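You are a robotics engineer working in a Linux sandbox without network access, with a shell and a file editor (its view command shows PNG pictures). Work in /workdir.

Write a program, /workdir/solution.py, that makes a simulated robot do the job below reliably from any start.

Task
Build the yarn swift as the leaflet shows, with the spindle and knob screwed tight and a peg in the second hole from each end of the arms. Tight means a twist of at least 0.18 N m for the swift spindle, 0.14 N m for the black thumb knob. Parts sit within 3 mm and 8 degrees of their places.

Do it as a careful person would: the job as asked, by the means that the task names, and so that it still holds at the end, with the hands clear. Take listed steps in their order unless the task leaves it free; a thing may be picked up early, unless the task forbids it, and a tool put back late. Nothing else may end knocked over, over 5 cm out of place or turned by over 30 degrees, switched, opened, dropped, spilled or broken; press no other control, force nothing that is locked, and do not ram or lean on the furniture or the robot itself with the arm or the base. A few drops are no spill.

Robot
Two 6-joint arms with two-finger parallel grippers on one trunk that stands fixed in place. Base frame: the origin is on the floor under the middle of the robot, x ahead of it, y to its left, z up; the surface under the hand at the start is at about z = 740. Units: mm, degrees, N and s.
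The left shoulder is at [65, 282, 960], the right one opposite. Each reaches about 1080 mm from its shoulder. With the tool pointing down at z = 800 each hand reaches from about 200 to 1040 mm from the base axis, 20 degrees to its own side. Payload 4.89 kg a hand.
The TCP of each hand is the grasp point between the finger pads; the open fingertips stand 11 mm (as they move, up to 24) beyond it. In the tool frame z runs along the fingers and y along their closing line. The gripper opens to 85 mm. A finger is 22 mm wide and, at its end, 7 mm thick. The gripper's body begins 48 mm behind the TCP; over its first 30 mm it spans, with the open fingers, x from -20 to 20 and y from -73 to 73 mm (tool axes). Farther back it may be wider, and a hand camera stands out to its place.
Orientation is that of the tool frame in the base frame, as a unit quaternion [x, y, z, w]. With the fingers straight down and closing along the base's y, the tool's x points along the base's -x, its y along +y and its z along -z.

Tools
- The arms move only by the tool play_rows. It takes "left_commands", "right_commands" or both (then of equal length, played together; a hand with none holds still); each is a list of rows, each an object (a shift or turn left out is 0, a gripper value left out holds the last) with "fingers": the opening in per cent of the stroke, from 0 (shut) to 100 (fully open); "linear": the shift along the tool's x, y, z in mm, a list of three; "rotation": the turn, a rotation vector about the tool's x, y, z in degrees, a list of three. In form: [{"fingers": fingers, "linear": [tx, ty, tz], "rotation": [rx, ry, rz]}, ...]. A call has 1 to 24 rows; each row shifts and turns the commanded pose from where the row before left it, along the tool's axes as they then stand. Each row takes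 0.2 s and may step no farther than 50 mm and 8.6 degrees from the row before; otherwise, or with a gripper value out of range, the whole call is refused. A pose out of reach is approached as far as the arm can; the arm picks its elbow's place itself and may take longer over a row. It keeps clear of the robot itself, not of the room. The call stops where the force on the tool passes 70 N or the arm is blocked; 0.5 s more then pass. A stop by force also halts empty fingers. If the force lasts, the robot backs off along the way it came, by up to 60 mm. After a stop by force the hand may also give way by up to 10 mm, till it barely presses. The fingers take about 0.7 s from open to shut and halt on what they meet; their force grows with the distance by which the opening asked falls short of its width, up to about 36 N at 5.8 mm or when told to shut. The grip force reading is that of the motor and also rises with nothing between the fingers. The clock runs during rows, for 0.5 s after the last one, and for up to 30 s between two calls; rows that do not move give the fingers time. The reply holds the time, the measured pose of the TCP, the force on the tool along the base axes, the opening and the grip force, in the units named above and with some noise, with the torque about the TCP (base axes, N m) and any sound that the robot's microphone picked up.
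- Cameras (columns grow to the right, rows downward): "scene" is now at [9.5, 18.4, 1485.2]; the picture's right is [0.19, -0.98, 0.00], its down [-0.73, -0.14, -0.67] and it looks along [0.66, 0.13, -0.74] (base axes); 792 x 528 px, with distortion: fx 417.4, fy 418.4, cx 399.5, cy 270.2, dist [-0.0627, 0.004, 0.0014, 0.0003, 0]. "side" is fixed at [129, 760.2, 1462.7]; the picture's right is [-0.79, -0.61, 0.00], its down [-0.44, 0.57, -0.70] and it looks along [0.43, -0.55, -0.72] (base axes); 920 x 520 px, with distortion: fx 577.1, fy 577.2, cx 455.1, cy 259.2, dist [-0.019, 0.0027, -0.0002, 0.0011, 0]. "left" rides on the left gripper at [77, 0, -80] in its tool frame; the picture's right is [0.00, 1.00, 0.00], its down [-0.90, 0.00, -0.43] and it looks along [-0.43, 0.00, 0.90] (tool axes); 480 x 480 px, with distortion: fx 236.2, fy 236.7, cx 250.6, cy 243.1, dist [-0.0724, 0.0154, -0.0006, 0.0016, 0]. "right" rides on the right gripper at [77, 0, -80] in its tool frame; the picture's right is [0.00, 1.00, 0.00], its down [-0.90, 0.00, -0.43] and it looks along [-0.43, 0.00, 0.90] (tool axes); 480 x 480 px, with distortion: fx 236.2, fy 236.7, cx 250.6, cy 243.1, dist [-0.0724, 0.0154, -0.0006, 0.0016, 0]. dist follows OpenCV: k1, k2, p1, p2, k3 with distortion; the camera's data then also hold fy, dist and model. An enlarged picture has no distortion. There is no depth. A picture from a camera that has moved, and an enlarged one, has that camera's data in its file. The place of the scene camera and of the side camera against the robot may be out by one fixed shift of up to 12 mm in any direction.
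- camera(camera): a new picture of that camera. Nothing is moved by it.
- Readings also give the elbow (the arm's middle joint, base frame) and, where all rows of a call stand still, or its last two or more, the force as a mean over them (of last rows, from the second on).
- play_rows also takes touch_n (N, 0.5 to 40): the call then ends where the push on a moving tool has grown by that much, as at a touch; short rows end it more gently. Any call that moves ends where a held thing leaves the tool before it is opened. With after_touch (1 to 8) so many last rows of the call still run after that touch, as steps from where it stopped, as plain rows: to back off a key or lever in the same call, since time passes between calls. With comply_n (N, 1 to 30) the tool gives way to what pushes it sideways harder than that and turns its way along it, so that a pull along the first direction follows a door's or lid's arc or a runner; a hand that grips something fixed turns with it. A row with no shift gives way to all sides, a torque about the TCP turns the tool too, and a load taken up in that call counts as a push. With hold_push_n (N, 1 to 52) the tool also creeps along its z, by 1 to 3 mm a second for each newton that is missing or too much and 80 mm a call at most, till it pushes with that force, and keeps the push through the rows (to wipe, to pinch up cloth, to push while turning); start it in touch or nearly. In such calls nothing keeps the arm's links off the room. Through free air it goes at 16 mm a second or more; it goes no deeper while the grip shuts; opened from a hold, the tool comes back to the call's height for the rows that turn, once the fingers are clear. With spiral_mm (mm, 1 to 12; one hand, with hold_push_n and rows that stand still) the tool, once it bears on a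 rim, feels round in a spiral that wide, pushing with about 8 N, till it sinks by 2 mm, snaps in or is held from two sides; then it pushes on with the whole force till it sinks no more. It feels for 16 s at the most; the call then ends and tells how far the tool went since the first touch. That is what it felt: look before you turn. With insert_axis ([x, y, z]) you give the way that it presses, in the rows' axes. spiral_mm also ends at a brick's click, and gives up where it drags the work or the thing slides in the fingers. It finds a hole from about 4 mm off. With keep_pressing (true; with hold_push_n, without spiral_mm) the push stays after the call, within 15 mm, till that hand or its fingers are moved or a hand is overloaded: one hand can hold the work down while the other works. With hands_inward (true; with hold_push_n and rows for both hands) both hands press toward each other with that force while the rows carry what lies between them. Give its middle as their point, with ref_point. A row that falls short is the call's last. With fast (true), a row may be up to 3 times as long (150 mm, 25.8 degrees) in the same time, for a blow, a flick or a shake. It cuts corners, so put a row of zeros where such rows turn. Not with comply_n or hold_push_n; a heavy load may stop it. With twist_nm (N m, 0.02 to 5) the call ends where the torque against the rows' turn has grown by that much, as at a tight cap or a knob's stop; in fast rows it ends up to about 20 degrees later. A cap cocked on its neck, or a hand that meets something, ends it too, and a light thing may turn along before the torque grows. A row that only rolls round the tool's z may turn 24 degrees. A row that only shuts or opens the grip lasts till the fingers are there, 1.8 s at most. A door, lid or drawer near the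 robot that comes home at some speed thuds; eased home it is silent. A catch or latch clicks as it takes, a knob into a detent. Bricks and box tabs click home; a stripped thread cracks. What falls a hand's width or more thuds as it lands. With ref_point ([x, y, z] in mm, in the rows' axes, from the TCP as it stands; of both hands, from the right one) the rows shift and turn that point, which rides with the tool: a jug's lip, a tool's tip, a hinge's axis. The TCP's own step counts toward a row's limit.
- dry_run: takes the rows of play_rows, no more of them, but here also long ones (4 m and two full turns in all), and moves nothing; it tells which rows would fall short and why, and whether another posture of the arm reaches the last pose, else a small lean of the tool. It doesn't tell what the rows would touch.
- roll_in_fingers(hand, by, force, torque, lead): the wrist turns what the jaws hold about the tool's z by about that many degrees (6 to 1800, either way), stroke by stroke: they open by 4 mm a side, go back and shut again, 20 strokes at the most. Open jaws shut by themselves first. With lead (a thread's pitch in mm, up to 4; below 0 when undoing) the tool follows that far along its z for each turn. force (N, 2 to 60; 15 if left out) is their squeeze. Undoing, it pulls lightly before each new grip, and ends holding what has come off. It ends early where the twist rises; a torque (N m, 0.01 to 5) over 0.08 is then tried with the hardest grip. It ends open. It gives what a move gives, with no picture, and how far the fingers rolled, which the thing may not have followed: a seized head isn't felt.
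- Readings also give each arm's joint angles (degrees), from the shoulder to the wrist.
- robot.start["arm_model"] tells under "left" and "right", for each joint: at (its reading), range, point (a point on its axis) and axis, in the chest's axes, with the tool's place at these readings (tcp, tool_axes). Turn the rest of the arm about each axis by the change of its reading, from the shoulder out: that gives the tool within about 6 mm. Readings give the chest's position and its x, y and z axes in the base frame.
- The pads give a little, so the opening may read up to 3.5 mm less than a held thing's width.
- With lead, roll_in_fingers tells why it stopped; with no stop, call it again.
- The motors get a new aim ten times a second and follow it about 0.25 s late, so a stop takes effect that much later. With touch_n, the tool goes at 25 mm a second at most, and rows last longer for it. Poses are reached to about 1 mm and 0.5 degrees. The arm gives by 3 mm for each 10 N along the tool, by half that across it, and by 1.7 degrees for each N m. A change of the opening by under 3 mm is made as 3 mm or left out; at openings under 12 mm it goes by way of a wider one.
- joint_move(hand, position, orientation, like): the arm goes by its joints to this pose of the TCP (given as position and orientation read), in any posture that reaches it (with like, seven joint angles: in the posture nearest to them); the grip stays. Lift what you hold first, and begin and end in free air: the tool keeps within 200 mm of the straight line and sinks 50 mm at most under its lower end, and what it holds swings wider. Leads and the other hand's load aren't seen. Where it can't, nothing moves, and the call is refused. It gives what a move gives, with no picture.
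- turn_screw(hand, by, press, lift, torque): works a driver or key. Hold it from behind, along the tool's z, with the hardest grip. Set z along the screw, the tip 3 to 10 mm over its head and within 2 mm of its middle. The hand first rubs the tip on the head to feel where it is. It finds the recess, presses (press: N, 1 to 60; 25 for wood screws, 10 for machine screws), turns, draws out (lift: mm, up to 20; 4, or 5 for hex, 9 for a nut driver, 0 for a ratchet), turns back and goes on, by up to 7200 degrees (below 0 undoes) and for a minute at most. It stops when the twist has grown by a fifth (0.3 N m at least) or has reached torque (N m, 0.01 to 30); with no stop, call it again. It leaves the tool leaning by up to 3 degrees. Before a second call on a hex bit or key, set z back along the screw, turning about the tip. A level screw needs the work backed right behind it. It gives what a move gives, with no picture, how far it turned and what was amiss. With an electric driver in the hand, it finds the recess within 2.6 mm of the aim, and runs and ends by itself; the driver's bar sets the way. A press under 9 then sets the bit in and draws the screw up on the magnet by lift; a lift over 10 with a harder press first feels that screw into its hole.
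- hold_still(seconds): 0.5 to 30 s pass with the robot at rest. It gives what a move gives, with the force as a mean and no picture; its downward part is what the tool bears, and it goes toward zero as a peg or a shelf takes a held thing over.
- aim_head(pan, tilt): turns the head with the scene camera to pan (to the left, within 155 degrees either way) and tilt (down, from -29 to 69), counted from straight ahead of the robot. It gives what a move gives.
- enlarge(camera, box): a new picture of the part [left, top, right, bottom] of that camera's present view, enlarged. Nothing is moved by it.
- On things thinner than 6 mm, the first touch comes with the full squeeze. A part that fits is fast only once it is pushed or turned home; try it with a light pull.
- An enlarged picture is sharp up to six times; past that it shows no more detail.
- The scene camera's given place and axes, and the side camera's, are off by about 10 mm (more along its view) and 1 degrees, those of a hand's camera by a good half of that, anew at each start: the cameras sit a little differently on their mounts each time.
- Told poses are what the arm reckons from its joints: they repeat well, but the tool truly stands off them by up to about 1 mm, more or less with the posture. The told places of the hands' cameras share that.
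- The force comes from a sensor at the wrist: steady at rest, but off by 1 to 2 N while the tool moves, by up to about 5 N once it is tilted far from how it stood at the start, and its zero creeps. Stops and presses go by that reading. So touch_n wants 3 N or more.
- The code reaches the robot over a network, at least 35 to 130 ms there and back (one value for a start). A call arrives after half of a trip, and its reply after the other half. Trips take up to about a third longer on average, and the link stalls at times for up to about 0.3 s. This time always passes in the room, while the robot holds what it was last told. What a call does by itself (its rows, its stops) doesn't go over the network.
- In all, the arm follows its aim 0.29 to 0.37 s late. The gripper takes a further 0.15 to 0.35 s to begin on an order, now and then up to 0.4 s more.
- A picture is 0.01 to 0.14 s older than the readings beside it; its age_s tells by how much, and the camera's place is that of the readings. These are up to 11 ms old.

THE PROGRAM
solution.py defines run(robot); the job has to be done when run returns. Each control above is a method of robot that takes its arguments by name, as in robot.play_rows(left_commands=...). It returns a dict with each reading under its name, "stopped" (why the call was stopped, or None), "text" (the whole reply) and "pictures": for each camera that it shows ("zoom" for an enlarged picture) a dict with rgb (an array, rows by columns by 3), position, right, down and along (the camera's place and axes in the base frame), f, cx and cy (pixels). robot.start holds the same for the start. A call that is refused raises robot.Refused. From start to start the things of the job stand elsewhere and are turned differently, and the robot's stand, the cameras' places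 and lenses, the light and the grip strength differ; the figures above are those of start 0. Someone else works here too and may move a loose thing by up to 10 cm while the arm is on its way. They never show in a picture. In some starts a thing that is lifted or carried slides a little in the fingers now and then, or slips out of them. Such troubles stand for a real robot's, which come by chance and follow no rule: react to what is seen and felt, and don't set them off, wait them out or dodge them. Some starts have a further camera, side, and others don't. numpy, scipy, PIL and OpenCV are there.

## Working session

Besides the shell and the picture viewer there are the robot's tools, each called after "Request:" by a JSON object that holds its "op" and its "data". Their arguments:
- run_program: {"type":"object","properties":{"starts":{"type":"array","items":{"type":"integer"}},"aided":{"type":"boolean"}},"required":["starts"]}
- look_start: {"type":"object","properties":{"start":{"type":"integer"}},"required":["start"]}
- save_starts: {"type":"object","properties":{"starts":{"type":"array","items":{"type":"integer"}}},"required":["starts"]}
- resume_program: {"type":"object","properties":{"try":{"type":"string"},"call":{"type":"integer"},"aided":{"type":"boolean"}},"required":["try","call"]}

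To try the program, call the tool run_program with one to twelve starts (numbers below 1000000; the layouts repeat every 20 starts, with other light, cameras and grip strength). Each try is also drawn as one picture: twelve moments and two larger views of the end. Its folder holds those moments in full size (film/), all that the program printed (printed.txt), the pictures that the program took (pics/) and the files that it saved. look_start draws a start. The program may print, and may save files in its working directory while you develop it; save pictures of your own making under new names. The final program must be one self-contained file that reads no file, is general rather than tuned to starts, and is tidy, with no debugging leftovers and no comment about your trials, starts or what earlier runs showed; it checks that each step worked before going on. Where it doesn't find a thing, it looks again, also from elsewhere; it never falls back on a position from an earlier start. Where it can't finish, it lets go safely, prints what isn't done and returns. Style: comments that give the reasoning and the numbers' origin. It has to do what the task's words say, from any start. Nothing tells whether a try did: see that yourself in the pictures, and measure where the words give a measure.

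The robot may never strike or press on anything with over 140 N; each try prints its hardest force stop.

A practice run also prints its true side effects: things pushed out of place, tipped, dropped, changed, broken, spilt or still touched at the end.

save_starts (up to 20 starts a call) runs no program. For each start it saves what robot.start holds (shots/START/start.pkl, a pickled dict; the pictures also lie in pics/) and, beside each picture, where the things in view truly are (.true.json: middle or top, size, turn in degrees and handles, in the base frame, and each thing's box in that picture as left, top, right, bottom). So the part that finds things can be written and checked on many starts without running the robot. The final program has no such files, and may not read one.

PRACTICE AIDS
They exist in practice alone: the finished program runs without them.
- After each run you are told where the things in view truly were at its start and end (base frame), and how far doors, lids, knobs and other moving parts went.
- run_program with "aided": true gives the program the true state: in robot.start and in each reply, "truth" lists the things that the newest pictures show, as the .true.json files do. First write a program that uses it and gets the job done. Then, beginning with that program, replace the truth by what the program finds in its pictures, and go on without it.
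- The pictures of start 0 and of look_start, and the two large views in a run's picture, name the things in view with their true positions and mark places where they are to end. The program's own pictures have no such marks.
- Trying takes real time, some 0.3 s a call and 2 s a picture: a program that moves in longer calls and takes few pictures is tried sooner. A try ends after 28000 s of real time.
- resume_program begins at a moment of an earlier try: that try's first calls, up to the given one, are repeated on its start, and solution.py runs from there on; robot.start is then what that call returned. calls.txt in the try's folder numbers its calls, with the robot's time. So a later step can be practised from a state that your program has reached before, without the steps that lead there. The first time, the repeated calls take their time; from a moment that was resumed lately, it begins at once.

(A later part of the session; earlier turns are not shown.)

```bash
cd /workdir && cat src/d_hand.py src/e_bench.py
```

```text
# --------------------------------------------------------------------- hands

STROKE = 85.0  # full opening of the fingers


def reach(opening):
    """How far the fingertips stand beyond the TCP; they swing on 57 mm links."""
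    return 24.1 - 57.15 + np.sqrt(57.15 ** 2 - (opening / 2 - 6) ** 2)


def hand_boxes(opening):
    """The gripper as boxes (x from, x to, |y| up to, z up to) in the tool frame."""
    half, tip = opening / 2, reach(opening)
    return [(-11, 11, half + 7, tip),        # pads, and what they close on
            (-11, 11, half + 13, tip - 7),   # their carriers
            (-15, 15, half + 34, tip - 42),  # knuckles
            (-20, 20, 73, -45),              # body
            (-54, 98, 22, -76),              # cable block and camera
            (-36, 36, 40, -95)]              # flange


def clearance(tool, boxes, points):
    """Least distance of any point from the boxes; below 0 where they overlap."""
    x, y, z = tool.inverse().points(points).T
    return min(np.max([x0 - x, x - x1, np.abs(y) - y1, z - z1], axis=0).min() for x0, x1, y1, z1 in boxes)


def yaw_of(tool):
    return heading(-tool.R[:, 0])


def backed(tool, distance):
    return tool.shifted(-tool.R[:, 2] * distance)


def between(start, end, step, swing=8.0):
    """Poses along the straight way from start to end.

    The yaw runs through 0 and never through 180, where the wrist's last joint
    has its limit.  8 degrees a row stays under the 8.6 that a row may turn.
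    """
    yaws = yaw_of(start), yaw_of(end)
    leans = [turn(-Z * yaw) @ pose.R for yaw, pose in zip(yaws, (start, end))]
    change = turn_of(leans[0].T @ leans[1])
    count = int(np.ceil(max(np.linalg.norm(end.p - start.p) / step,
                            (np.linalg.norm(change) + abs(yaws[1] - yaws[0])) / swing, 1)))
    return [Pose(start.p + (end.p - start.p) * k,
                 turn(Z * (yaws[0] + (yaws[1] - yaws[0]) * k)) @ leans[0] @ turn(change * k))
            for k in np.linspace(0, 1, count + 1)]


def rows_along(poses):
    steps = [a.inverse() @ b for a, b in zip(poses, poses[1:])]
    return [{"linear": step.p.tolist(), "rotation": turn_of(step.R).tolist()} for step in steps]


class Hand:
    """One arm with its gripper and camera."""

    def __init__(self, robot, side):
        self.robot, self.side = robot, side
        self.outward = 1 if side == "left" else -1
        self.mount = np.zeros(6)
        self.part = self.held = None  # what it holds, and that part's pose in the tool frame
        self.read(robot.hold_still(seconds=0.5))
        self.lens = self.view()
        self.eye = self.pose.inverse() @ self.lens.told

    def read(self, reply):
        self.pose = Pose(np.array(reply[self.side + "_position"], float),
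                         Rotation.from_quat(reply[self.side + "_orientation"]).as_matrix())
        self.width = float(reply[self.side + "_width"])
        self.force = np.array(reply[self.side + "_contact_force"], float)
        self.torque = np.array(reply[self.side + "_torque"], float)

    def play(self, rows, **options):
        """Plays rows; tells whether the touch or twist that was asked for ended them."""
        for k in range(0, len(rows), 24):
            reply = self.robot.play_rows(**{self.side + "_commands": rows[k:k + 24]}, **options)
            self.read(reply)
            why = reply["stopped"]
            if self.part and (self.width < 3 or why and "left the tool" in why):
                name, self.part = self.part.name, None
                raise Trouble(f"the {name} slipped out of the fingers")
            if why and ("touch_n" in options or "twist_nm" in options):
                return True
            if why:
                raise Trouble(f"the {self.side} arm {why}")
        return False

    def go(self, target, step=None, **options):
        step = step or (30.0 if self.part else 45.0)
        return self.play(rows_along(between(self.pose, target, step)), **options)

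    def settle(self, target):
        """Goes to a pose, and corrects for the millimetre that a move lands off."""
        for _ in range(3):
            self.go(target, 10.0)
            if np.linalg.norm(self.pose.p - target.p) < 0.6:
                return
        if np.linalg.norm(self.pose.p - target.p) > 2.5:
            raise Trouble(f"the {self.side} arm cannot reach its pose")

    def swing(self, centre, angle, sink=0.0, **options):
        """Turns about the vertical through `centre`, sinking meanwhile."""
        shares = np.linspace(0, 1, int(np.ceil(abs(angle) / 8)) + 1)
        local = self.pose.shifted(-centre)
        poses = [upright(centre - Z * sink * k, angle * k) @ local for k in shares]
        return rows_along(poses)

    def roll(self, yaw):
        """Rows that roll a downward tool to that yaw; such rows may turn 24 degrees."""
        angle = yaw_of(self.pose) - yaw
        count = int(np.ceil(abs(angle) / 23)) or 1
        return [{"rotation": [0, 0, angle / count]}] * count

    def open(self, opening=STROKE):
        self.part = None
        self.play([{"fingers": min(100.0, 100 * opening / STROKE)}])

    def shut(self):
        self.play([{"fingers": 0}])

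    def view(self, at=None, size=None):
        """A whole picture, or an enlarged one about `size` mm wide round a point."""
        if at is None:
            return View(self.robot.camera(camera=self.side)["pictures"][self.side], self.mount)
        q = (self.pose @ self.eye @ Pose(self.mount[:3], turn(self.mount[3:]))).inverse().points(at)
        side = self.lens.rgb.shape[0]
        # Past six times, an enlargement shows nothing more.
        half = np.clip(self.lens.focal[0] * size / max(q[2], 1.0), side / 6, side - 2) / 2
        u, v = np.clip(self.lens.pixels(q), half, side - half)
        box = [int(u - half), int(v - half), int(u + half), int(v + half)]
        return View(self.robot.enlarge(camera=self.side, box=box)["pictures"]["zoom"], self.mount)

    def view_of(self, part, pose):
        """A picture that suits the part: whole for a bar, enlarged otherwise."""
        if not part.round:
            return self.view()
        return self.view(pose.points(Z * part.height * 0.6), 60 + 0.5 * part.length)

    def boxes(self):
        """The gripper's boxes, and one round what it holds."""
        boxes = hand_boxes(self.width)
        if self.part:
            top = self.part.body()
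            x, y, z = self.held.points(np.vstack([top, top * [1, 1, 0]])).T
            boxes.append((x.min(), x.max(), np.abs(y).max(), z.max()))
        return boxes


# ------------------------------------------------------- finding and picking

BARS = (NOTCHED_FOOT, CROSS_FOOT, PALE_ARM, DARK_ARM)
SMALL = (SPINDLE, PEG, SPACER, RING, WASHER, KNOB)
BOARD = 6.0    # thickness of the parts boards
SOCKET = 7.0   # height at which spindle and pegs stand in their sockets
GOOD = 0.33    # least quality of a true fit; clutter reaches about 0.25

# Width at the place gripped, and heights of the fingertips above the part's
# underside, the best first.  Flat parts are taken nearly to the ground, since
# they may slide; spindle and pegs so that their tops stay clear of the palm.
GRIPS = {NOTCHED_FOOT: (40, (4, 11)), CROSS_FOOT: (40, (4, 11)),
         PALE_ARM: (34, (2.5, 7, 10)), DARK_ARM: (34, (2.5, 7, 10)),
         SPACER: (34, (6,)), RING: (42, (1.5,)), WASHER: (24, (1.5,)), KNOB: (30, (4,)),
         SPINDLE: (8, (50,)), PEG: (15.5, (46,))}
# A bar is held just beside its notch (half a notch 20.5, half a finger 11 and
# 4.5 to spare), which leaves its middle hole in plain view of the camera.
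BESIDE_NOTCH = 36.0


class Bench:
    """Knows where the things on the table are, and fetches them."""

    def __init__(self, robot):
        self.robot = robot
        self.left, self.right = Hand(robot, "left"), Hand(robot, "right")
        self.loose = {part: [] for part in BARS + SMALL}  # last seen poses
        self.built = {}    # parts in the swift
        self.pegs = {}     # pegs in the swift, by hole
        self.sockets = []  # places of the black sockets, which resemble the knob

    def hand_for(self, part):
        return self.right if part.round else self.left

    # ---- moving about

    def obstacles(self, but=None):
        things = [(part, pose) for part, poses in self.loose.items() for pose in poses]
        things += list(self.built.items()) + [(PEG, pose) for pose in self.pegs.values()]
        points = [pose.points(part.body()) for part, pose in things
                  if not (but and part is but[0] and np.linalg.norm(pose.p - but[1].p) < 25)]
        return np.vstack(points + [[[0.0, 0.0, 0.0]]])

    def travel(self, hand, target):
        """Up, across and down, no higher than it takes to clear all by 12 mm."""
        points, boxes = self.obstacles(), hand.boxes()
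        z = max(hand.pose.p[2], target.p[2])
        for _ in range(30):
            start, end = (Pose(at_height(pose.p, z), pose.R) for pose in (hand.pose, target))
            if all(clearance(pose, boxes, points) > 12 for pose in between(start, end, 15.0)):
                break
            z += 10
        direct = between(hand.pose, target, 15.0)
        if not all(clearance(pose, boxes, points) > 12 for pose in direct):
            if z > hand.pose.p[2] + 1:
                hand.go(start)
            if z > target.p[2] + 1:
                hand.go(end)
        hand.go(target)

    def hover(self, hand, target):
        """Travels to a pose for looking, raised as far as needed to be clear."""
        points, boxes = self.obstacles(), hand.boxes()
        while clearance(target, boxes, points) < 14:
            target = target.shifted(Z * 5)
        self.travel(hand, target)

    def park(self, hand):
        """Out to its own side, above everything, and out of the other's way."""
        self.travel(hand, Pose(np.array([450.0, hand.outward * 480, TABLE + 270]), downward()))

    # ---- finding

    def survey(self, hand, place):
        """Looks down from `place` and notes the loose parts that this hand deals with."""
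        hand.open()
        self.hover(hand, Pose(np.array(place, float), downward()))
        view, seen = hand.view(), {}
        for part in SMALL if hand is self.right else BARS:
            if part in self.built:
                continue
            tall = part.height > 50
            found = spot(part, view, TABLE + (SOCKET if tall else BOARD / 2), 8 if part in (PEG, KNOB) else 4)
            # True parts reach a merit of 0.3 to 0.8.
            poses = [pose for merit, pose in found if merit > 0.27 and not self.mistaken(part, pose)]
            if poses:
                self.loose[part] = poses[:4 - len(self.pegs) if part is PEG else 1]
            if tall:
                self.sockets += [pose.p for pose in self.loose[part]]
            seen[part] = poses
        return view, seen

    def mistaken(self, part, pose):
        """Whether a sighting is really a socket or a part of the swift."""
        if part is KNOB and any(np.linalg.norm((pose.p - p)[:2]) < 25 for p in self.sockets):
            return True
        return any(other.colour == part.colour and other.round <= part.round
                   and np.linalg.norm((known.points(other.body()) - pose.p)[:, :2], axis=1).min() < 12
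                   for other, known in self.built.items())

    def lookouts(self, hand):
        """Places to look from: over the parts last seen, then all over the table.

        The camera sees from 20 degrees behind the vertical to 37 ahead, so the
        hand stands short of the farthest part.
        """
        parts = SMALL if hand is self.right else BARS
        known = np.array([pose.p for part in parts for pose in self.loose[part]])
        if len(known):
            far, middle = known[:, 0].max(), (known.min(0) + known.max(0)) / 2
            if hand is self.right:
                yield min(far - 105, middle[0] + 40), middle[1], TABLE + 330
            else:
                yield middle[0], middle[1], TABLE + 400
        for x, y, z in ((600, 250, 440), (520, 450, 340), (720, 400, 340), (720, 100, 340),
                        (520, 100, 340), (600, -100, 400)):
            yield x, hand.outward * y, TABLE + z

    def stereo(self, hand, part, guess):
        """Two pictures from either side of a part, 130 mm apart."""
        yaw = 0.0 if part.round else wrap(guess.yaw, 180)
        top = guess.points(Z * part.height)
        sides = [top + turn(Z * yaw) @ [30, side, 70 if part.height > 50 else 120] for side in (65, -65)]
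        views = []
        for place in sorted(sides, key=lambda p: np.linalg.norm(p - hand.pose.p)):
            self.hover(hand, Pose(place, downward(yaw)))
            views.append(hand.view_of(part, guess))
        return views

    def inspect(self, hand, part, guess):
        """The pose of a loose part from close by, or None if it is not there."""
        views = self.stereo(hand, part, guess)
        guess = upright(guess.p, guess.yaw)
        if part.height > 50:
            pose, quality = fit(part, views, guess, (10, 10, 3, 0, 0, 0))
        else:  # it may lean over a board's edge: a disc by up to 25 degrees
            spread = (12, 12, 8, 30, 30, 0) if part.round else (10, 10, 9, 15, 5, 4)
            pose, quality = fit(part, views, guess, spread, effort=5000)
        if quality < GOOD:
            return None
        # The way it must be resting tells its height better than the pictures do.
        tilt, height = tilt_of(pose.R[:, 2]), pose.p[2] - TABLE
        if part.height > 50:
            return upright(at_height(pose.p, TABLE + SOCKET))
        if tilt < (8 if part.round else 2) and height < BOARD + 3:
            top = pose.points(Z * part.height)
            return upright(at_height(top, TABLE + (BOARD if height > BOARD / 2 else 0)), pose.yaw)
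        return pose

    def find(self, part):
        hand = self.hand_for(part)
        for place in self.lookouts(hand):
            for guess in self.survey(hand, place)[1][part][:3]:
                pose = self.inspect(hand, part, guess)
                if pose:
                    others = [p for p in self.loose[part] if part is PEG and np.linalg.norm(p.p - pose.p) > 25]
                    self.loose[part] = [pose] + others
                    return pose
        raise GiveUp(f"the {part.name} is nowhere to be seen")

    def calibrate(self, hand, foot):
        """Finds the camera's mounting error from six views of the foot's hole.

        Turning the hand separates a shift of the camera from the hole's place;
        pitching it and changing the distance separate a turn from a shift.
        """
        hole = foot.points(Z * FOOT_HOLE.height)
        hand.open()
        self.hover(hand, Pose(hole + [50, 0, 230], downward()))
        foot, quality = fit(NOTCHED_FOOT, [hand.view()], foot, (30, 30, 0, 0, 0, 6), effort=6000)
        if quality < GOOD:
            raise Trouble("the notched foot is not where it was")
        hole, views, marks = foot.points(Z * FOOT_HOLE.height), [], []
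        for yaw, pitch, offset in ((0, 0, (50, 0, 230)), (0, 20, (100, 70, 150)), (0, -20, (-40, -70, 150)),
                                   (-50, 0, (40, 0, 140)), (55, 0, (10, 0, 140)), (110, 0, (60, 0, 140))):
            yaw *= -hand.outward
            self.hover(hand, Pose(hole + turn(Z * yaw) @ offset, downward(yaw, pitch)))
            view = hand.view(hole, 90)
            mark, _ = fit(FOOT_HOLE, [view], upright(hole - Z * FOOT_HOLE.height), (24, 24, 0, 0, 0, 0), effort=5000)
            along = Pose(mark.points(Z * FOOT_HOLE.height), view.camera.R)
            mark, quality = fit(FOOT_HOLE, [view], mark, (2, 2, 12, 0, 0, 0), along, effort=300)
            if quality < 0.55:
                raise Trouble("the foot's hole was not seen")
            views.append(view)
            marks.append(np.array(view.project(mark.points(Z * FOOT_HOLE.height))))
            hand.mount, hole, misses = solve_mount(views, marks)
        # A foot that lay still leaves 0.1 to 0.6 mm.
        if misses.max() > 1.2:
            hand.mount = np.zeros(6)
            raise Trouble("the foot moved while the camera was calibrated")
        return upright(at_height(hole, TABLE), foot.yaw)

    # ---- picking

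    def grasps(self, part, pose):
        """Ways to take a part, as (cost, tool pose in the part's frame, opening)."""
        width, levels = GRIPS[part]
        if part.round:
            ways = [(abs(pitch) / 6, Z * 0, yaw, pitch) for yaw in range(-180, 180, 10) for pitch in (0, 10, -10, 20, -20)]
            margins = (8, 5) if part.height < 50 else (9,)
        else:
            ways = [(0.0, turn(Z * yaw) @ X * BESIDE_NOTCH, yaw, 0) for yaw in (0, 180)]
            margins = (6, 4, 2.5)
        for cost, place, yaw, pitch in ways:
            for level in levels:
                # Pitched fingers dip one corner, so they are held that much higher.
                tips = Pose(place + Z * (level + 11 * np.sin(np.radians(abs(pitch)))), downward(yaw, pitch))
                grasp = backed(tips, reach(width))
                tool = pose @ grasp
                corners = (pose @ tips).points([[x, y * (width / 2 + 12), 0] for x in (-11, 11) for y in (-1, 1)])
                if abs(yaw_of(tool)) > 125 or corners[:, 2].min() < TABLE + 0.7:
                    continue
                for margin in margins:
                    yield (cost + abs(yaw_of(tool)) / 60 + (level - levels[0]) / 3 + (margins[0] - margin) / 3,
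                           grasp, width + 2 * margin)

    def plan_grasp(self, part, pose):
        """The plainest grasp with room round the hand; 8 mm is room enough."""
        points = self.obstacles(but=(part, pose))
        points = points[(np.linalg.norm(points - pose.p, axis=1) < 220) | (points[:, 2] == 0)]
        enough = 8.0 if part.round else 3.0
        options = [(min(clearance(pose @ grasp, hand_boxes(opening), points), enough) * 1.5 - cost, grasp, opening)
                   for cost, grasp, opening in self.grasps(part, pose)]
        if not options:
            raise Trouble(f"the {part.name} lies so that it cannot be taken")
        return max(options, key=lambda option: option[0])[1:]

    def pick(self, part, pose):
        hand = self.hand_for(part)
        grasp, opening = self.plan_grasp(part, pose)
        # The hand first stops with its fingertips 14 mm over the part ...
        approach = part.height + 14 - grasp.points(Z * reach(opening))[2]
        hand.open(opening)
        self.travel(hand, backed(pose @ grasp, approach))
        # ... and looks once more, in case the part has been moved meanwhile.
        spread = (5, 5, 0, 0, 0, 0 if part.round else 2)
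        pose, quality = fit(part, [hand.view_of(part, pose)], pose, spread, effort=800)
        if quality < GOOD:
            raise Trouble(f"the {part.name} is no longer where it was seen")
        tool = pose @ grasp
        hand.settle(backed(tool, approach))
        if hand.go(backed(tool, 6), 5.0, touch_n=6) or hand.go(tool, 1.5, touch_n=6):
            if np.linalg.norm(hand.pose.p - tool.p) > 4:
                hand.go(backed(tool, approach))
                raise Trouble(f"the fingers met something beside the {part.name}")
        hand.shut()
        if abs(hand.width - GRIPS[part][0]) > 3:
            hand.open(opening)
            hand.go(backed(tool, approach))
            raise Trouble(f"the fingers missed the {part.name}")
        hand.part, hand.held = part, hand.pose.inverse() @ pose
        self.loose[part] = [p for p in self.loose[part] if np.linalg.norm(p.p - pose.p) > 25]
        hand.go(hand.pose.shifted(Z * 40), 10.0)
        return pose

    def measure_grip(self, hand):
        """Measures how the part sits in the fingers; it can slide and pivot on the pads."""
        part = hand.part
        guess = hand.pose @ hand.held
        if part is PEG:
            model, view = HELD_PEG, hand.view(guess.points(Z * 62), 115)
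        else:
            model, view = part, hand.view_of(part, guess)
        pads = backed(hand.pose, 8 - reach(hand.width))
        spread = (2.5 if part.height > 50 else 5, 2, 7, 2, 9, 0 if part.round else 1.5)
        pose, quality = fit(model, [view], guess, spread, pads, effort=5000)
        if quality < 0.25:
            raise Trouble(f"the {part.name} does not sit in the fingers as it should")
        hand.held = hand.pose.inverse() @ pose
```

```bash
cd /workdir && cat src/f_job.py src/z_debug.py
```

```text
# ------------------------------------------------------------------ building

# Heights of the parts' undersides in the finished swift, above the table: the
# sums of the parts' heights, the half-laps sharing one level.
SEATS = {NOTCHED_FOOT: 0, CROSS_FOOT: 0, SPINDLE: 2, SPACER: 40, RING: 62,
         PALE_ARM: 71, DARK_ARM: 71, WASHER: 89, KNOB: 99, PEG: 73}
ROD_TOP = 110.0

# Both threads (M6 and M8) take six turns.  The twist aimed at is well over
# twice the task's figure, since the wrist's reading also holds friction and
# 0.1 N m of noise.  The base holds 0.034 N m on the table for each newton of
# weight and press, which sets the press.
Thread = namedtuple("Thread", "pitch needed aim press")
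THREADS = {SPINDLE: Thread(1.0, 0.18, 0.45, 15.0), KNOB: Thread(1.25, 0.14, 0.33, 8.0)}
TURNS = 6
STROKE_YAWS = 145.0, -120.0  # keeps the last joint inside its range of 175 either way


class Builder(Bench):
    """Puts the swift together."""

    # ---- the place to build on

    def choose_site(self):
        """The place on the bare table with the most room for the cross of arms."""
        foot = self.loose[NOTCHED_FOOT][0]
        self.park(self.right)
        view, _ = self.survey(self.left, (min(foot.p[0], 650) - 20, foot.p[1], TABLE + 400))
        cell = 4.0
        x, y = np.meshgrid(np.arange(250, 1050, cell), np.arange(-450, 650, cell), indexing="ij")
        ground = np.dstack([x, y, np.full_like(x, TABLE)])
        free = look_up(view.mask("table"), view.project(ground)) > 0.5
        # The foot's own place counts as free, with the strip that its height hides.
        u, v, _ = np.moveaxis(np.abs(foot.inverse().points(ground)), 2, 0)
        free |= (u < NOTCHED_FOOT.length / 2 + 18) & (v < NOTCHED_FOOT.width / 2 + 16)
        free = cv2.morphologyEx(free.astype(np.uint8), cv2.MORPH_CLOSE, np.ones((3, 3)))
        free[[0, -1]] = free[:, [0, -1]] = 0
        room = cv2.distanceTransform(free, cv2.DIST_L2, 5) * cell
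        # Lying diagonally, the cross needs the least width between the boards.
        span = int(PALE_ARM.length / 2 / np.sqrt(2) / cell)
        cross = np.eye(2 * span + 1, dtype=np.uint8)
        room = cv2.erode(room, cross | cross[::-1])
        # Beyond 60 mm of room, a place well within both arms' reach counts for more.
        merit = np.minimum(room, 60) + 0.2 * room - 0.06 * np.hypot(x - 520, y)
        best = np.unravel_index(merit.argmax(), merit.shape)
        if room[best] < 15:
            raise Trouble("there is no room on the table to build")
        return ground[best]

    # ---- the swift so far

    def note(self, part, pose):
        """Records a part in the swift; all the others share its axis."""
        self.built[part] = pose
        for other, known in self.built.items():
            self.built[other] = Pose(at_height(pose.p, known.p[2]), known.R)

    def check(self, hand, part, views=None, spread=8.0, spin=8.0):
        """Measures a part of the swift again in its seat; tells whether it is there."""
        known = self.built[part]
        views = views or [hand.view_of(part, known)]
        pose, quality = fit(part, views, known, (spread, spread, 0, 0, 0, 0 if part.round else spin))
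        if quality > GOOD:
            self.note(part, pose)
        return quality > GOOD

    def look_over(self, hand, part):
        """Looks at a part of the swift from above, and from farther if it has shifted."""
        for height, spread, spin in ((110, 8, 8), (220, 30, 45)):
            top = self.built[part].points(Z * part.height)
            self.hover(hand, Pose(top + [45, 0, height], downward()))
            if self.check(hand, part, None, spread, spin):
                return True
        return False

    def is_seated(self, hand, part):
        """Whether two views show a part of the swift level and at its height."""
        known = self.built[part]
        lean = 0 if part.round else 5
        spread = (8, 8, 12, lean, lean, 0 if part.round else 6)
        pose, quality = fit(part, self.stereo(hand, part, known), known, spread, effort=5000)
        good = quality > GOOD and abs(pose.p[2] - known.p[2]) < 3 and tilt_of(pose.R[:, 2]) < 3.5
        if good:
            self.note(part, upright(at_height(pose.p, known.p[2]), pose.yaw))
        return good

    # ---- setting parts in

    def holding_pose(self, hand, goal, yaw=0.0):
        """The tool pose that puts the held part at `goal`, the tool's yaw near `yaw`."""
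        tool = goal @ hand.held.inverse()
        spin = yaw - yaw_of(tool)
        spin = spin if hand.part.round else 180 * round(wrap(spin) / 180)
        return goal @ upright((0, 0, 0), spin) @ hand.held.inverse()

    def insert(self, part, below, goal, mouth, slack=2.5, yaw=0.0, touch=5.0):
        """Lowers the held part to goal(), which is reckoned from the part `below`.

        mouth is the height at which the two first meet.  The part counts as
        in once it is within `slack` of the goal.  The same camera measures
        both the part and its target just before, so that its errors cancel.
        """
        hand = self.hand_for(part)
        aside = [0, 55, 0] if not part.round else [-45, 0, 0]
        # Should it meet the rim, it tries round about; the first steps lie
        # along the tool's x, in which the camera judges the part least well.
        for dx, dy, spin in ((0, 0, 0), (0, 0, 0), (2, 0, 1), (-2, 0, -1), (0, 2, 0), (0, -2, 0), (4, 0, 2), (-4, 0, -2)):
            tool = self.holding_pose(hand, goal(), yaw)
            rise = mouth - goal().p[2]
            self.hover(hand, tool.shifted(Z * (rise + 22) + tool.R @ aside * [1, 1, 0]))
            self.measure_grip(hand)
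            if not self.check(hand, below):
                if not self.look_over(hand, below):
                    raise GiveUp(f"the {below.name} is no longer in its place")
                continue
            tool = self.holding_pose(hand, goal() @ upright((0, 0, 0), spin), yaw)
            tool = tool.shifted(tool.R @ [dx, dy, 0] * [1, 1, 0])
            hand.go(tool.shifted(Z * (rise + 12)))
            hand.settle(tool.shifted(Z * (rise + 5)))
            # Slowly through the mouth and onto the seat, faster in between.
            for left, step in ((rise - 6, 1.2), (4, 4.0), (0, 1.0)):
                left = max(left, 0)
                if hand.pose.p[2] > tool.p[2] + left + 0.5:
                    if hand.go(tool.shifted(Z * left), step, touch_n=touch):
                        break
            if hand.pose.p[2] - tool.p[2] < slack:
                return
            print(f"the {part.name} stopped {hand.pose.p[2] - tool.p[2]:.0f} mm short; trying again")
            hand.go(Pose(at_height(hand.pose.p, tool.p[2] + rise + 14), hand.pose.R), 3.0)
        raise Trouble(f"the {part.name} does not go in")

    def let_go(self, hand):
        """Opens the fingers and draws them off the part."""
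        part, pose = hand.part, hand.pose @ hand.held
        hand.open(max(part.width, hand.width) + 14)
        top = pose.points(Z * part.height)[2]
        hand.go(hand.pose.shifted(Z * max(20, top + 40 - hand.pose.p[2])), 20.0)

    def set_down(self, hand, goal):
        """Sets the held part on the ground at `goal`, and lets go."""
        tool = self.holding_pose(hand, goal, yaw_of(hand.pose))
        self.travel(hand, tool.shifted(Z * 30))
        if not hand.go(tool.shifted(Z * 9), 5.0, touch_n=5):
            hand.go(tool.shifted(-Z * 4), 1.0, touch_n=4)
        self.let_go(hand)

    def attempt(self, part, work):
        """Finds and picks up a part and does `work` with it, anew after any trouble."""
        hand = self.hand_for(part)
        for _ in range(7):
            origin = None
            try:
                origin = self.pick(part, self.find(part))
                return work()
            except Trouble as trouble:
                print(f"{trouble}; starting this step again")
                self.built.pop(part, None)
                self.recover(hand, origin)
        raise GiveUp(f"the {part.name} could not be fitted")

    def recover(self, hand, origin):
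        """Puts back what the hand still holds, and raises the hand."""
        try:
            if hand.part:
                part = hand.part
                hand.go(hand.pose.shifted(Z * 15), 5.0)
                self.set_down(hand, origin)
                self.loose[part].append(origin)
        except Trouble as trouble:
            print(trouble)
        hand.open(hand.width + 14)
        hand.go(Pose(at_height(hand.pose.p, max(hand.pose.p[2], TABLE + 220)), hand.pose.R), 20.0)

    # ---- screwing

    def run_down(self, hand, part, start, turns):
        """Spins a screw down in strokes of the wrist until it seats.

        start is its pose when this begins.  The twist stop of 0.07 N m lies
        under the 0.1 at which the thin rod slips in the fingers.
        """
        pitch, (width, (level,)) = THREADS[part].pitch, GRIPS[part]
        turned = 0.0
        while turned < turns + 1.5:
            hand.open(width + 12)
            sunk = max(start.p[2] - pitch * turned, TABLE + SEATS[part])
            hand.go(Pose(at_height(start.p, sunk + level + reach(width)), downward(yaw_of(hand.pose))), 5.0)
            hand.play(hand.roll(STROKE_YAWS[0]) + [{}, {"fingers": 0}])
            if abs(hand.width - width) > 3:
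                raise Trouble(f"the {part.name} is not between the fingers")
            # Half a millimetre more than the thread's lead keeps about 2 N on it.
            stopped = hand.play([{"linear": [0, 0, 0.75 * pitch + 0.5]}] + hand.roll(STROKE_YAWS[1]), twist_nm=0.07)
            turned += max(STROKE_YAWS[0] - yaw_of(hand.pose), 120) / 360
            if stopped and turned > turns - 1.5:
                break
        hand.open(width + 14)

    def tighten(self, hand, part):
        """Twists a seated screw tight while pressing the base down; returns the twist."""
        thread, known = THREADS[part], self.built[part]
        if part is SPINDLE:
            # By its knurled collar; the hand leans so that the rod passes the palm.
            width, centre, pitch, inset = 25.2, known.points(Z * 36), -25, 6.5
        else:
            width, centre, pitch, inset = 30, known.points(Z * 10), 0, 6.0
        tool = backed(Pose(centre, downward(90, pitch)), reach(width) - inset)
        hand.open(width + 16)
        over = TABLE + ROD_TOP + 45 - tool.p[2]
        self.travel(hand, tool.shifted(Z * over))
        hand.settle(tool.shifted(Z * 20))
        if hand.go(tool, 3.0, touch_n=6):
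            raise Trouble(f"the fingers cannot get round the {part.name}")
        hand.play([{}] * 3)
        force, torque = hand.force, hand.torque
        hand.shut()
        twists, total = [0.0, 0.0, 0.0], 0.0
        while np.mean(twists[-3:]) < thread.aim and total < 150 and sum(t > 1.7 * thread.needed for t in twists) < 14:
            # The arm yields 0.3 mm a newton along the tool and half that across it.
            missing = np.clip(thread.press - (hand.force - force)[2], -6, 8)
            press = {"linear": (np.array([0.15, 0.15, 0.3]) * (hand.pose.R.T @ (-Z * missing))).tolist()}
            angle = 0 if missing > 5 and len(twists) < 6 else 3 if max(twists[-2:]) > 0.1 else 7
            hand.play([press] + (hand.swing(centre, -angle) if angle else []) + [{}] * 3)
            lever = np.cross(hand.pose.p - centre, hand.force - force) / 1000
            twists.append(float((hand.torque - torque + lever)[2]))
            total += angle
        hand.go(hand.pose.shifted(Z * 0.3))
        hand.open(width + 16)
        hand.go(hand.pose.shifted(Z * over), 20.0)
        return max(np.mean(twists[k:k + 3]) for k in range(len(twists) - 2))

    def screw_in(self, part, below, mouth):
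        hand, thread = self.right, THREADS[part]
        home = TABLE + SEATS[part]
        self.insert(part, below, lambda: upright(at_height(self.built[below].p, home + TURNS * thread.pitch - 1)),
                    mouth, slack=3.0, yaw=STROKE_YAWS[0] - 25, touch=4.0)
        # The first stroke is about the screw's own axis, however it sits in the fingers.
        centre, angle = (hand.pose @ hand.held).p, STROKE_YAWS[1] - yaw_of(hand.pose)
        hand.play(hand.swing(centre, angle, sink=thread.pitch + 0.5))
        start, turns = upright(at_height(centre, home + (TURNS - 0.6) * thread.pitch)), TURNS - 0.6
        self.note(part, upright(at_height(centre, home)))
        for _ in range(3):
            self.run_down(hand, part, start, turns)
            hand.go(Pose(at_height(hand.pose.p, TABLE + ROD_TOP + 50), hand.pose.R), 20.0)
            hand.play(hand.roll(0.0))
            if not self.look_over(hand, part):
                raise Trouble(f"the {part.name} is not on its thread")
            twist = self.tighten(hand, part)
            hand.go(Pose(hand.pose.p, downward(yaw_of(hand.pose))))
            hand.play(hand.roll(0.0))
            if twist > 1.5 * thread.needed and self.is_seated(hand, part):
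                print(f"the {part.name} is tight at {twist:.2f} N m")
                return
            start, turns = self.built[part].shifted(Z * 2), 2.0
        raise Trouble(f"the {part.name} does not come tight")

    # ---- the leaflet's steps

    def lay_foot(self):
        """Step 1: the notched foot goes to a clear place, notch up."""
        self.survey(self.right, (600, -250, TABLE + 440))
        self.park(self.right)
        self.retry(lambda: self.calibrate(self.left, self.find(NOTCHED_FOOT)))
        self.find(NOTCHED_FOOT)
        site = self.retry(self.choose_site)

        def work():
            hand = self.left
            yaw = 45.0 if yaw_of(hand.pose) > 0 else -45.0
            # Across first and round afterward, so that its ends sweep over bare table.
            lying = hand.pose @ hand.held
            self.travel(hand, hand.pose.shifted((site - lying.p) * [1, 1, 0]))
            self.measure_grip(hand)
            self.set_down(hand, upright(site, yaw))
            self.note(NOTCHED_FOOT, upright(site, yaw))
            if not self.look_over(hand, NOTCHED_FOOT):
                raise Trouble("the notched foot does not lie where it was put")
        self.attempt(NOTCHED_FOOT, work)
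        self.park(self.left)
        self.note(NOTCHED_FOOT, self.retry(lambda: self.calibrate(self.right, self.built[NOTCHED_FOOT])))
        self.park(self.right)

    def retry(self, action):
        for _ in range(3):
            try:
                return action()
            except Trouble as trouble:
                print(f"{trouble}; trying again")
                last = trouble
        raise GiveUp(str(last))

    def stack(self, part, below, mouth, along=None, across=0.0):
        """Sets a part onto the swift; a bar lies along or across the bar `along`."""
        hand, seat = self.hand_for(part), TABLE + SEATS[part]
        lap = part in (CROSS_FOOT, DARK_ARM)

        def goal():
            return upright(at_height(self.built[below].p, seat), self.built[along].yaw + across if along else 0.0)

        def work():
            # A half-lap that has begun to mesh drops home when it is let go.
            self.insert(part, below, goal, mouth, slack=part.height / 2 - 3 if lap else 3.0)
            self.let_go(hand)
            self.note(part, goal())
            if not (self.is_seated(hand, part) if lap else self.look_over(hand, part)):
                raise Trouble(f"the {part.name} is not in its seat")
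        self.attempt(part, work)

    def hole(self, arm, end):
        return upright(at_height(self.built[arm].points(X * end * SECOND_HOLE), TABLE + SEATS[PEG]))

    def peg_is_in(self, arm, end):
        hand, known = self.right, self.hole(arm, end)
        self.hover(hand, Pose(known.p + [0, 0, PEG.height + 70], downward()))
        pose, quality = fit(PEG, [hand.view_of(PEG, known)], known, (4, 4, 3, 4, 4, 0), Pose(known.p, known.R))
        return quality > 0.45

    def set_peg(self, arm, end):
        def work():
            # The arms rock and spring back under a press, so the peg is not pressed.
            self.insert(PEG, arm, lambda: self.hole(arm, end).shifted(Z * 0.5), TABLE + SEATS[WASHER], touch=3.0)
            self.let_go(self.right)
            self.pegs[arm, end] = self.hole(arm, end)
            if not self.peg_is_in(arm, end):
                del self.pegs[arm, end]
                raise Trouble("the peg does not stand in its hole")
        self.attempt(PEG, work)

    def set_pegs(self):
        """Step 10, the holes farthest from the pegs' board first, so none is passed over."""
        if not (self.look_over(self.right, DARK_ARM) and self.look_over(self.right, PALE_ARM)):
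            raise GiveUp("the arms are no longer in their place")
        holes = [(arm, end) for arm in (PALE_ARM, DARK_ARM) for end in (1, -1)]
        holes.sort(key=lambda hole: -self.hole(*hole).p @ [-0.3, 1, 0])
        for _ in range(3):
            for hole in holes:
                if hole not in self.pegs:
                    self.set_peg(*hole)
            for hole in holes:
                if not self.peg_is_in(*hole):
                    del self.pegs[hole]
            if len(self.pegs) == len(holes):
                return
        raise GiveUp("not all pegs stay in their holes")

    def steps(self):
        rod = TABLE + ROD_TOP
        feet = TABLE + NOTCHED_FOOT.height
        return [
            ("lay the notched foot", self.left, self.lay_foot),
            ("fit the cross foot", self.left, lambda: self.stack(CROSS_FOOT, NOTCHED_FOOT, feet, NOTCHED_FOOT, 90)),
            ("screw in the spindle", self.right,
             lambda: self.attempt(SPINDLE, lambda: self.screw_in(SPINDLE, CROSS_FOOT, feet))),
            ("slide on the spacer", self.right, lambda: self.stack(SPACER, SPINDLE, rod)),
            ("slide on the nylon ring", self.right, lambda: self.stack(RING, SPACER, rod)),
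            ("slide on the pale arm", self.left, lambda: self.stack(PALE_ARM, RING, rod, NOTCHED_FOOT)),
            ("fit the dark arm", self.left, lambda: self.stack(DARK_ARM, PALE_ARM, rod, PALE_ARM, 90)),
            ("slide on the washer", self.right, lambda: self.stack(WASHER, DARK_ARM, rod)),
            ("screw on the knob", self.right, lambda: self.attempt(KNOB, lambda: self.screw_in(KNOB, WASHER, rod))),
            ("set the four pegs", self.right, self.set_pegs)]


def run(robot):
    builder = Builder(robot)
    steps, working = builder.steps(), None
    for number, (name, hand, step) in enumerate(steps):
        try:
            if working not in (None, hand):
                builder.park(working)
            working = hand
            step()
            print(f"done: {name}")
        except (GiveUp, Trouble, robot.Refused) as reason:
            print(f"stopped, because {reason}")
            print("not done: " + "; ".join(later[0] for later in steps[number:]))
            break
    builder.park(working)


# ---- practice-only instrumentation
import pickle, time, traceback, sys
np.set_printoptions(precision=1,suppress=True,linewidth=200)
LOG=open('log.txt','w'); FITS=open('fits.pkl','wb'); NOW={'t':0,'calls':0,'n':0}
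def log(*a): 
    _print('%6.1f c%d'%(NOW['t'],NOW['calls']),*a,file=LOG,flush=True)
_print=print
def print(*a): _print('%.0f'%NOW['t'],*a); log('>>>',*a)
def pp(p): return '%s tilt %.1f yaw %.1f'%(p.p,tilt_of(p.R[:,2]),p.yaw)
_View=View.__init__
def _v(self,picture,mount):
    _View(self,picture,mount); self.raw={k:v for k,v in picture.items() if k!='rgb'}; self.call=NOW['calls']
View.__init__=_v
_correct=View.correct
def _c(self,mount): _correct(self,mount); self.mount=np.array(mount)
View.correct=_c
TRUE={'notched foot':'notched','cross foot':'cross','pale arm':'pale','dark arm':'dark','spacer':'spacer','nylon ring':'ring','brass washer':'washer','thumb knob':'knob','spindle':'spindle','peg':'peg'}
def err(part,pose):
    c=pose.points(Z*part.height/2); T=[t for t in NOW.get('truth',[]) if TRUE.get(part.name,'#') in t['name'].split()]
    if not T: return ''
    t=min(T,key=lambda t:np.linalg.norm(c-t['centre']))
    return '| ERR %s tilt %s'%(c-t['centre'],t['tilt'])+('' if part.round else ' dyaw %.1f'%wrap(pose.yaw-t['yaw'],180))
_fit=fit
def fit(part,views,guess,spread,frame=None,effort=2500):
    pose,q=_fit(part,views,guess,spread,frame,effort); who=sys._getframe(1).f_code.co_name
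    if who!='spot':
        NOW['n']+=1
        if who!='calibrate': log('  fit#%d'%NOW['n'],who,part.name,'q %.2f'%q,pp(pose),'d',pose.p-guess.p,err(part,pose))
        name=[k for k,v in globals().items() if v is part][0]
        pickle.dump(dict(n=NOW['n'],who=who,part=name,views=[(v.raw,v.mount,v.call,cv2.imencode('.png',v.rgb.astype(np.uint8))[1]) for v in views],guess=tuple(guess),spread=spread,frame=frame and tuple(frame),pose=tuple(pose),q=q),FITS); FITS.flush()
    return pose,q
_spot=spot
def spot(part,view,base,*a,**k):
    r=_spot(part,view,base,*a,**k); log('    spot',part.name,['%.2f@%.0f,%.0f'%(m,*p.p[:2]) for m,p in r[:5] if m>0.2]); return r
def wrap_method(cls,name,after):
    f=getattr(cls,name)
    def g(self,*a,**k):
        r=f(self,*a,**k); after(self,r,*a,**k); return r
    setattr(cls,name,g)
def _play(h,r,rows,**o):
    if o or len(rows)<7 and rows[-1]=={}: log('      ',h.side[0],o,'STOP' if r else '','p',h.pose.p,'yaw %.1f'%yaw_of(h.pose),'F',h.force,'Tz %.2f w %.1f'%(h.torque[2],h.width))
wrap_method(Hand,'play',_play)
wrap_method(Hand,'shut',lambda h,r:log('  shut w',h.width,h.pose.p))
wrap_method(Bench,'calibrate',lambda b,r,h,f:log('  mount',h.side,np.round(h.mount,2).tolist(),pp(r)))
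wrap_method(Bench,'plan_grasp',lambda b,r,part,pose:log('  grasp',part.name,pp(pose),'tool yaw %.0f lean %.0f'%(yaw_of(pose@r[0]),tilt_of(-r[0].R[:,2])),'open',r[1],'clear %.1f'%clearance(pose@r[0],hand_boxes(r[1]),b.obstacles(but=(part,pose)))))
wrap_method(Bench,'measure_grip',lambda b,r,h:log('  held',h.held.p,'axis',h.held.R[:2,2]*57.3))
wrap_method(Builder,'choose_site',lambda b,r:log('  site',r))
class Counted:
    def __init__(s,r): s.r=r; s.start=r.start; s.Refused=r.Refused
    def __getattr__(s,n):
        def f(**k):
            r=getattr(s.r,n)(**k); NOW['calls']+=1; NOW['t']=r.get('t',NOW['t'])
            if r.get('truth'): NOW['truth']=r['truth']
            if r.get('stopped') and 'as was asked' not in r['stopped'] and 'torque grew' not in r['stopped']: log('  STOPPED',r['stopped'][:200])
            extra=[l for l in r['text'].split('\n') if n=='play_rows' and not l.startswith(('left','right','t:','chest','head','stopped'))]
            if extra: log('  TEXT',[e[:200] for e in extra])
            return r
        return f
_run=run
def run(robot):
    t0=time.time()
    try: _run(Counted(robot))
    except Exception: log(traceback.format_exc()); raise
    finally: log('real',time.time()-t0)
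```

```bash
cd /workdir && cat dev/vt.py dev/ds.py dev/fv.py dev/sv.py dev/xlib.py dev/x2.py; ls dev runs; nproc; free -g
```

```text
import sys,time,pickle,os
from ds import *
exec(''.join(open('/workdir/src/'+f).read() for f in ('a_head.py','b_parts.py','c_vision.py')))
KEY={'notched':NOTCHED_FOOT,'cross':CROSS_FOOT,'pale':PALE_ARM,'dark':DARK_ARM,'spacer':SPACER,'ring':RING,'washer':WASHER,'knob':KNOB,'spindle':SPINDLE,'peg':PEG}
def truth(T,k): return [t for t in T if k+' ' in t['name']+' ']
def tpose(t,part): return upright(np.array(t['centre'])-Z*part.height/2,t['yaw'])
def draw(part,view,pose,crop=None):
    im=view.rgb.astype(np.uint8).copy(); s=2; im=cv2.resize(im,None,fx=s,fy=s,interpolation=cv2.INTER_CUBIC)
    o=part.outline(pose.inverse().points(view.camera.p)); ax=pose.R[None]
    if part.round: ax=facing(view,pose.p[None],ax)
    u,v=view.place(o[:,:3],pose.p[None],ax); m,_=edge_match(part,view,pose,pose.p[None],pose.R[None],(0.6,))
    for a,b,c in zip(u[0],v[0],m[0]): cv2.circle(im,(int((a+.5)*s*16-8),int((b+.5)*s*16-8)),28,(0,255,0) if c>.5 else (255,0,0),-1,cv2.LINE_AA,4)
    if crop:
        cu,cv=(u.min()+u.max())/2*s,(v.min()+v.max())/2*s; r=max(np.ptp(u),np.ptp(v))*s*0.65
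        im=cv2.getRectSubPix(im,(int(2*r),int(2*r)),(float(cu),float(cv)))
    return im
def mounts(s):
    return pickle.load(open('/tmp/mounts.pkl','rb'))[s]
import pickle,numpy as np,cv2,glob
np.set_printoptions(precision=2,suppress=True,linewidth=160)
ST=[20,21,22,25,28,30,31,33,36,38]
def load(s): return pickle.load(open(f'/workdir/runs/011_start{s}/shots.pkl','rb'))
def grid(f,ims,cols,w=None):
    if w: ims=[cv2.resize(i,(w,int(i.shape[0]*w/i.shape[1])),interpolation=cv2.INTER_AREA if i.shape[1]>w else cv2.INTER_CUBIC) for i in ims]
    h=max(i.shape[0] for i in ims); w=max(i.shape[1] for i in ims)
    out=np.zeros((h*((len(ims)+cols-1)//cols),w*cols,3),np.uint8)
    for k,i in enumerate(ims):
        if i.ndim==2: i=np.dstack([i]*3)
        out[k//cols*h:k//cols*h+i.shape[0],k%cols*w:k%cols*w+i.shape[1]]=i
    cv2.imwrite(f,out[...,::-1])
from vt import *
import re
np.set_printoptions(precision=2,suppress=True,linewidth=160)
def fits(run):
    out={}; import glob
    for fn in sorted(glob.glob(f'/workdir/runs/{run}/fits*.pkl')):
        f=open(fn,'rb')
        while True:
            try: d=pickle.load(f)
            except Exception: break
            out[d['n']]=d
    for l in open(f'/workdir/runs/{run}/log.txt'):
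        m=re.search(r'fit#(\d+).*ERR \[(.*?)\] tilt (\d+)',l)
        if m and int(m[1]) in out: out[int(m[1])]['err']=np.array([float(x) for x in m[2].split()]); out[int(m[1])]['ttilt']=int(m[3])
    return out
def views(d):
    return [View(dict(raw,rgb=cv2.imdecode(png,1)),mount) for raw,mount,call,png in d['views']]
def part_of(d): return globals()[d['part']]
def centre(d): return Pose(*d['pose']).points(Z*part_of(d).height/2)-d['err']
def show(run,ns,cols=3,w=480,f='/tmp/a.png',crop=None):
    F=fits(run); grid(f,[draw(part_of(F[n]),v,Pose(*F[n]['pose']),crop) for n in ns for v in views(F[n])],cols,w)
from fv import *
def shots(run):
    f=open(f'/workdir/runs/{run}/shots.pkl','rb'); out=[]
    while True:
        try: d=pickle.load(f)
        except Exception: return out
        d['view']=View(dict(d['raw'],rgb=cv2.imdecode(d['png'],1)),d['mount']); out.append(d)
def rgb(d): return d['view'].rgb.astype(np.uint8)
RUNS=['016_start%d'%s for s in (1,2,3,7,11)]

np.set_printoptions(precision=1,suppress=True,linewidth=200)
LOG=open('log.txt','w')
def log(*a): print(*a,file=LOG,flush=True)
class Rec:
    def __init__(s,r): s.r=r; s.start=r.start; s.Refused=r.Refused; s.t=0; s.T=[]
    def __getattr__(s,n):
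        def f(**k):
            r=getattr(s.r,n)(**k); s.t=r.get('t',s.t)
            if r.get('truth'): s.T=r['truth']
            for l in r['text'].split('\n'):
                if l.startswith('heard'): log('   ',s.t,l)
            if r.get('stopped'): log('   ',s.t,'STOPPED',r['stopped'][:150])
            s.last=r
            return r
        return f
def show(robot,box=None):
    if box: robot.enlarge(camera='scene',box=box)
    else: robot.camera(camera='scene')
    log('   T',' | '.join('%s %s y%d t%d'%(t['name'].replace('swift ','')[:6],[int(c) for c in t['centre']],t['yaw'],t['tilt']) for t in robot.T if any(k in t['name'] for k in ('peg','arm','notched','washer'))))
def st(h,tag=''): log('%.1f'%h.robot.t,tag,h.pose.p,'F',h.force,'T',np.round(h.torque,2).tolist(),'w',h.width)
import pickle,os
SH=open('shots.pkl','wb')
_V=View.__init__
def _v(self,picture,mount):
    _V(self,picture,mount); self.raw={k:v for k,v in picture.items() if k!='rgb'}; self.mount=np.array(mount)
View.__init__=_v
def snap(robot,hand,view,tag,**k):
    pickle.dump(dict(tag=tag,raw=view.raw,mount=view.mount,png=cv2.imencode('.png',view.rgb.astype(np.uint8))[1],truth=robot.T,tool=tuple(hand.pose),width=hand.width,held=hand.held and tuple(hand.held),**k),SH); SH.flush()
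def run(robot):
    log(os.getcwd())
    robot=Rec(robot); b=Builder(robot); R,L=b.right,b.left
    b.survey(R,(600,-250,TABLE+440)); b.park(R)
    foot=b.calibrate(L,b.find(NOTCHED_FOOT)); b.park(L)
    foot=b.calibrate(R,foot); b.loose[NOTCHED_FOOT]=[foot]
    hole=foot.points(Z*12); site=at_height(hole,TABLE)
    Rw=downward(-90,-33); cam=site+[0,450,330]
    b.travel(L,Pose(cam-Rw@L.eye.p,Rw)); st(L,'watch')
    for n,part in enumerate((SPINDLE,PEG,KNOB,SPACER,PEG,WASHER)):
      try:
        pose=b.pick(part,b.find(part))
        if part.height>50:
            for yaw,z in ((0,787 if part is SPINDLE else 851),(45,772 if part is SPINDLE else 800)):
                tool=b.holding_pose(R,upright(at_height(hole,z)+[45,0,0]),yaw); b.travel(R,tool)
                g=R.pose@R.held
                snap(robot,R,R.view(g.points(Z*62),115),'own',part=part.name,guess=tuple(g))
                snap(robot,L,L.view(g.points(Z*30),120),'watch',part=part.name,guess=tuple(g),foot=tuple(foot))
        # let it fall on the way between the board and the site
        k=(0.75,0.45,0.6,0.3,0.15,0.5)[n]; where=pose.p*(1-k)+site*k
        z=(790,850,860,860,800,860)[n]
        tool=b.holding_pose(R,upright(at_height(where,z)),0)
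        b.hover(R,tool.shifted(-Y*20)); R.part=None
        R.play([{'linear':[0,10,0],'fingers':100*(R.width+12)/85}]+[{'linear':[0,10,0]}]*3+[{}]*5)
        R.go(R.pose.shifted(Z*80)); R.open()
        b.hover(R,Pose(at_height(where,TABLE+330)+[-40,0,0],downward()))
        snap(robot,R,R.view(),'survey',part=part.name)
        T=[t for t in robot.T if part.name.split()[-1] in t['name'] and (t['tilt']>30 or part.height<50)]
        log(part.name,'dropped at',where,z,[(t['centre'],t['yaw'],t['tilt']) for t in T])
        if T:
            c=np.array(min(T,key=lambda t:np.linalg.norm((t['centre']-where)[:2]))['centre'])
            for s in (65,-65):
                b.hover(R,Pose(c+[30,s,130],downward()))
                snap(robot,R,R.view(c,60+part.length),'stereo',part=part.name,at=c)
      except (Trouble,GiveUp) as e:
        log('trouble',part.name,e)
        R.open(); R.go(R.pose.shifted(Z*60))
        snap(robot,R,R.view(),'survey',part=part.name)
    for p in ((560,-250),(600,-50)):
        b.hover(R,Pose(np.array([*p,TABLE+330.]),downward())); snap(robot,R,R.view(),'survey',part='all')
dev:
base0.py
base1.py
c1.py
col.py
ds.py
e1.py
e2.py
e3.py
e4.py
e5.py
e6.py
e7.py
fv.py
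geo.py
sv.py
t1.py
t2.py
t3.py
t4.py
t5.py
t6.py
vt.py
x1.py
x2.py
xlib.py

runs:
002_start0
003_start4
004_start4
005_start4
006_start4
007_start4
008_start4
009_start4
010_start4
011_start20
011_start21
011_start22
011_start25
011_start28
011_start30
011_start31
011_start33
011_start36
011_start38
012_start4
013_start4
014_start0
014_start4
014_start5
015_start4
016_start1
016_start11
016_start2
016_start3
016_start7
2
               total        used        free      shared  buff/cache   available
Mem:               3           0           3           0           0           3
Swap:              0           0           0
```

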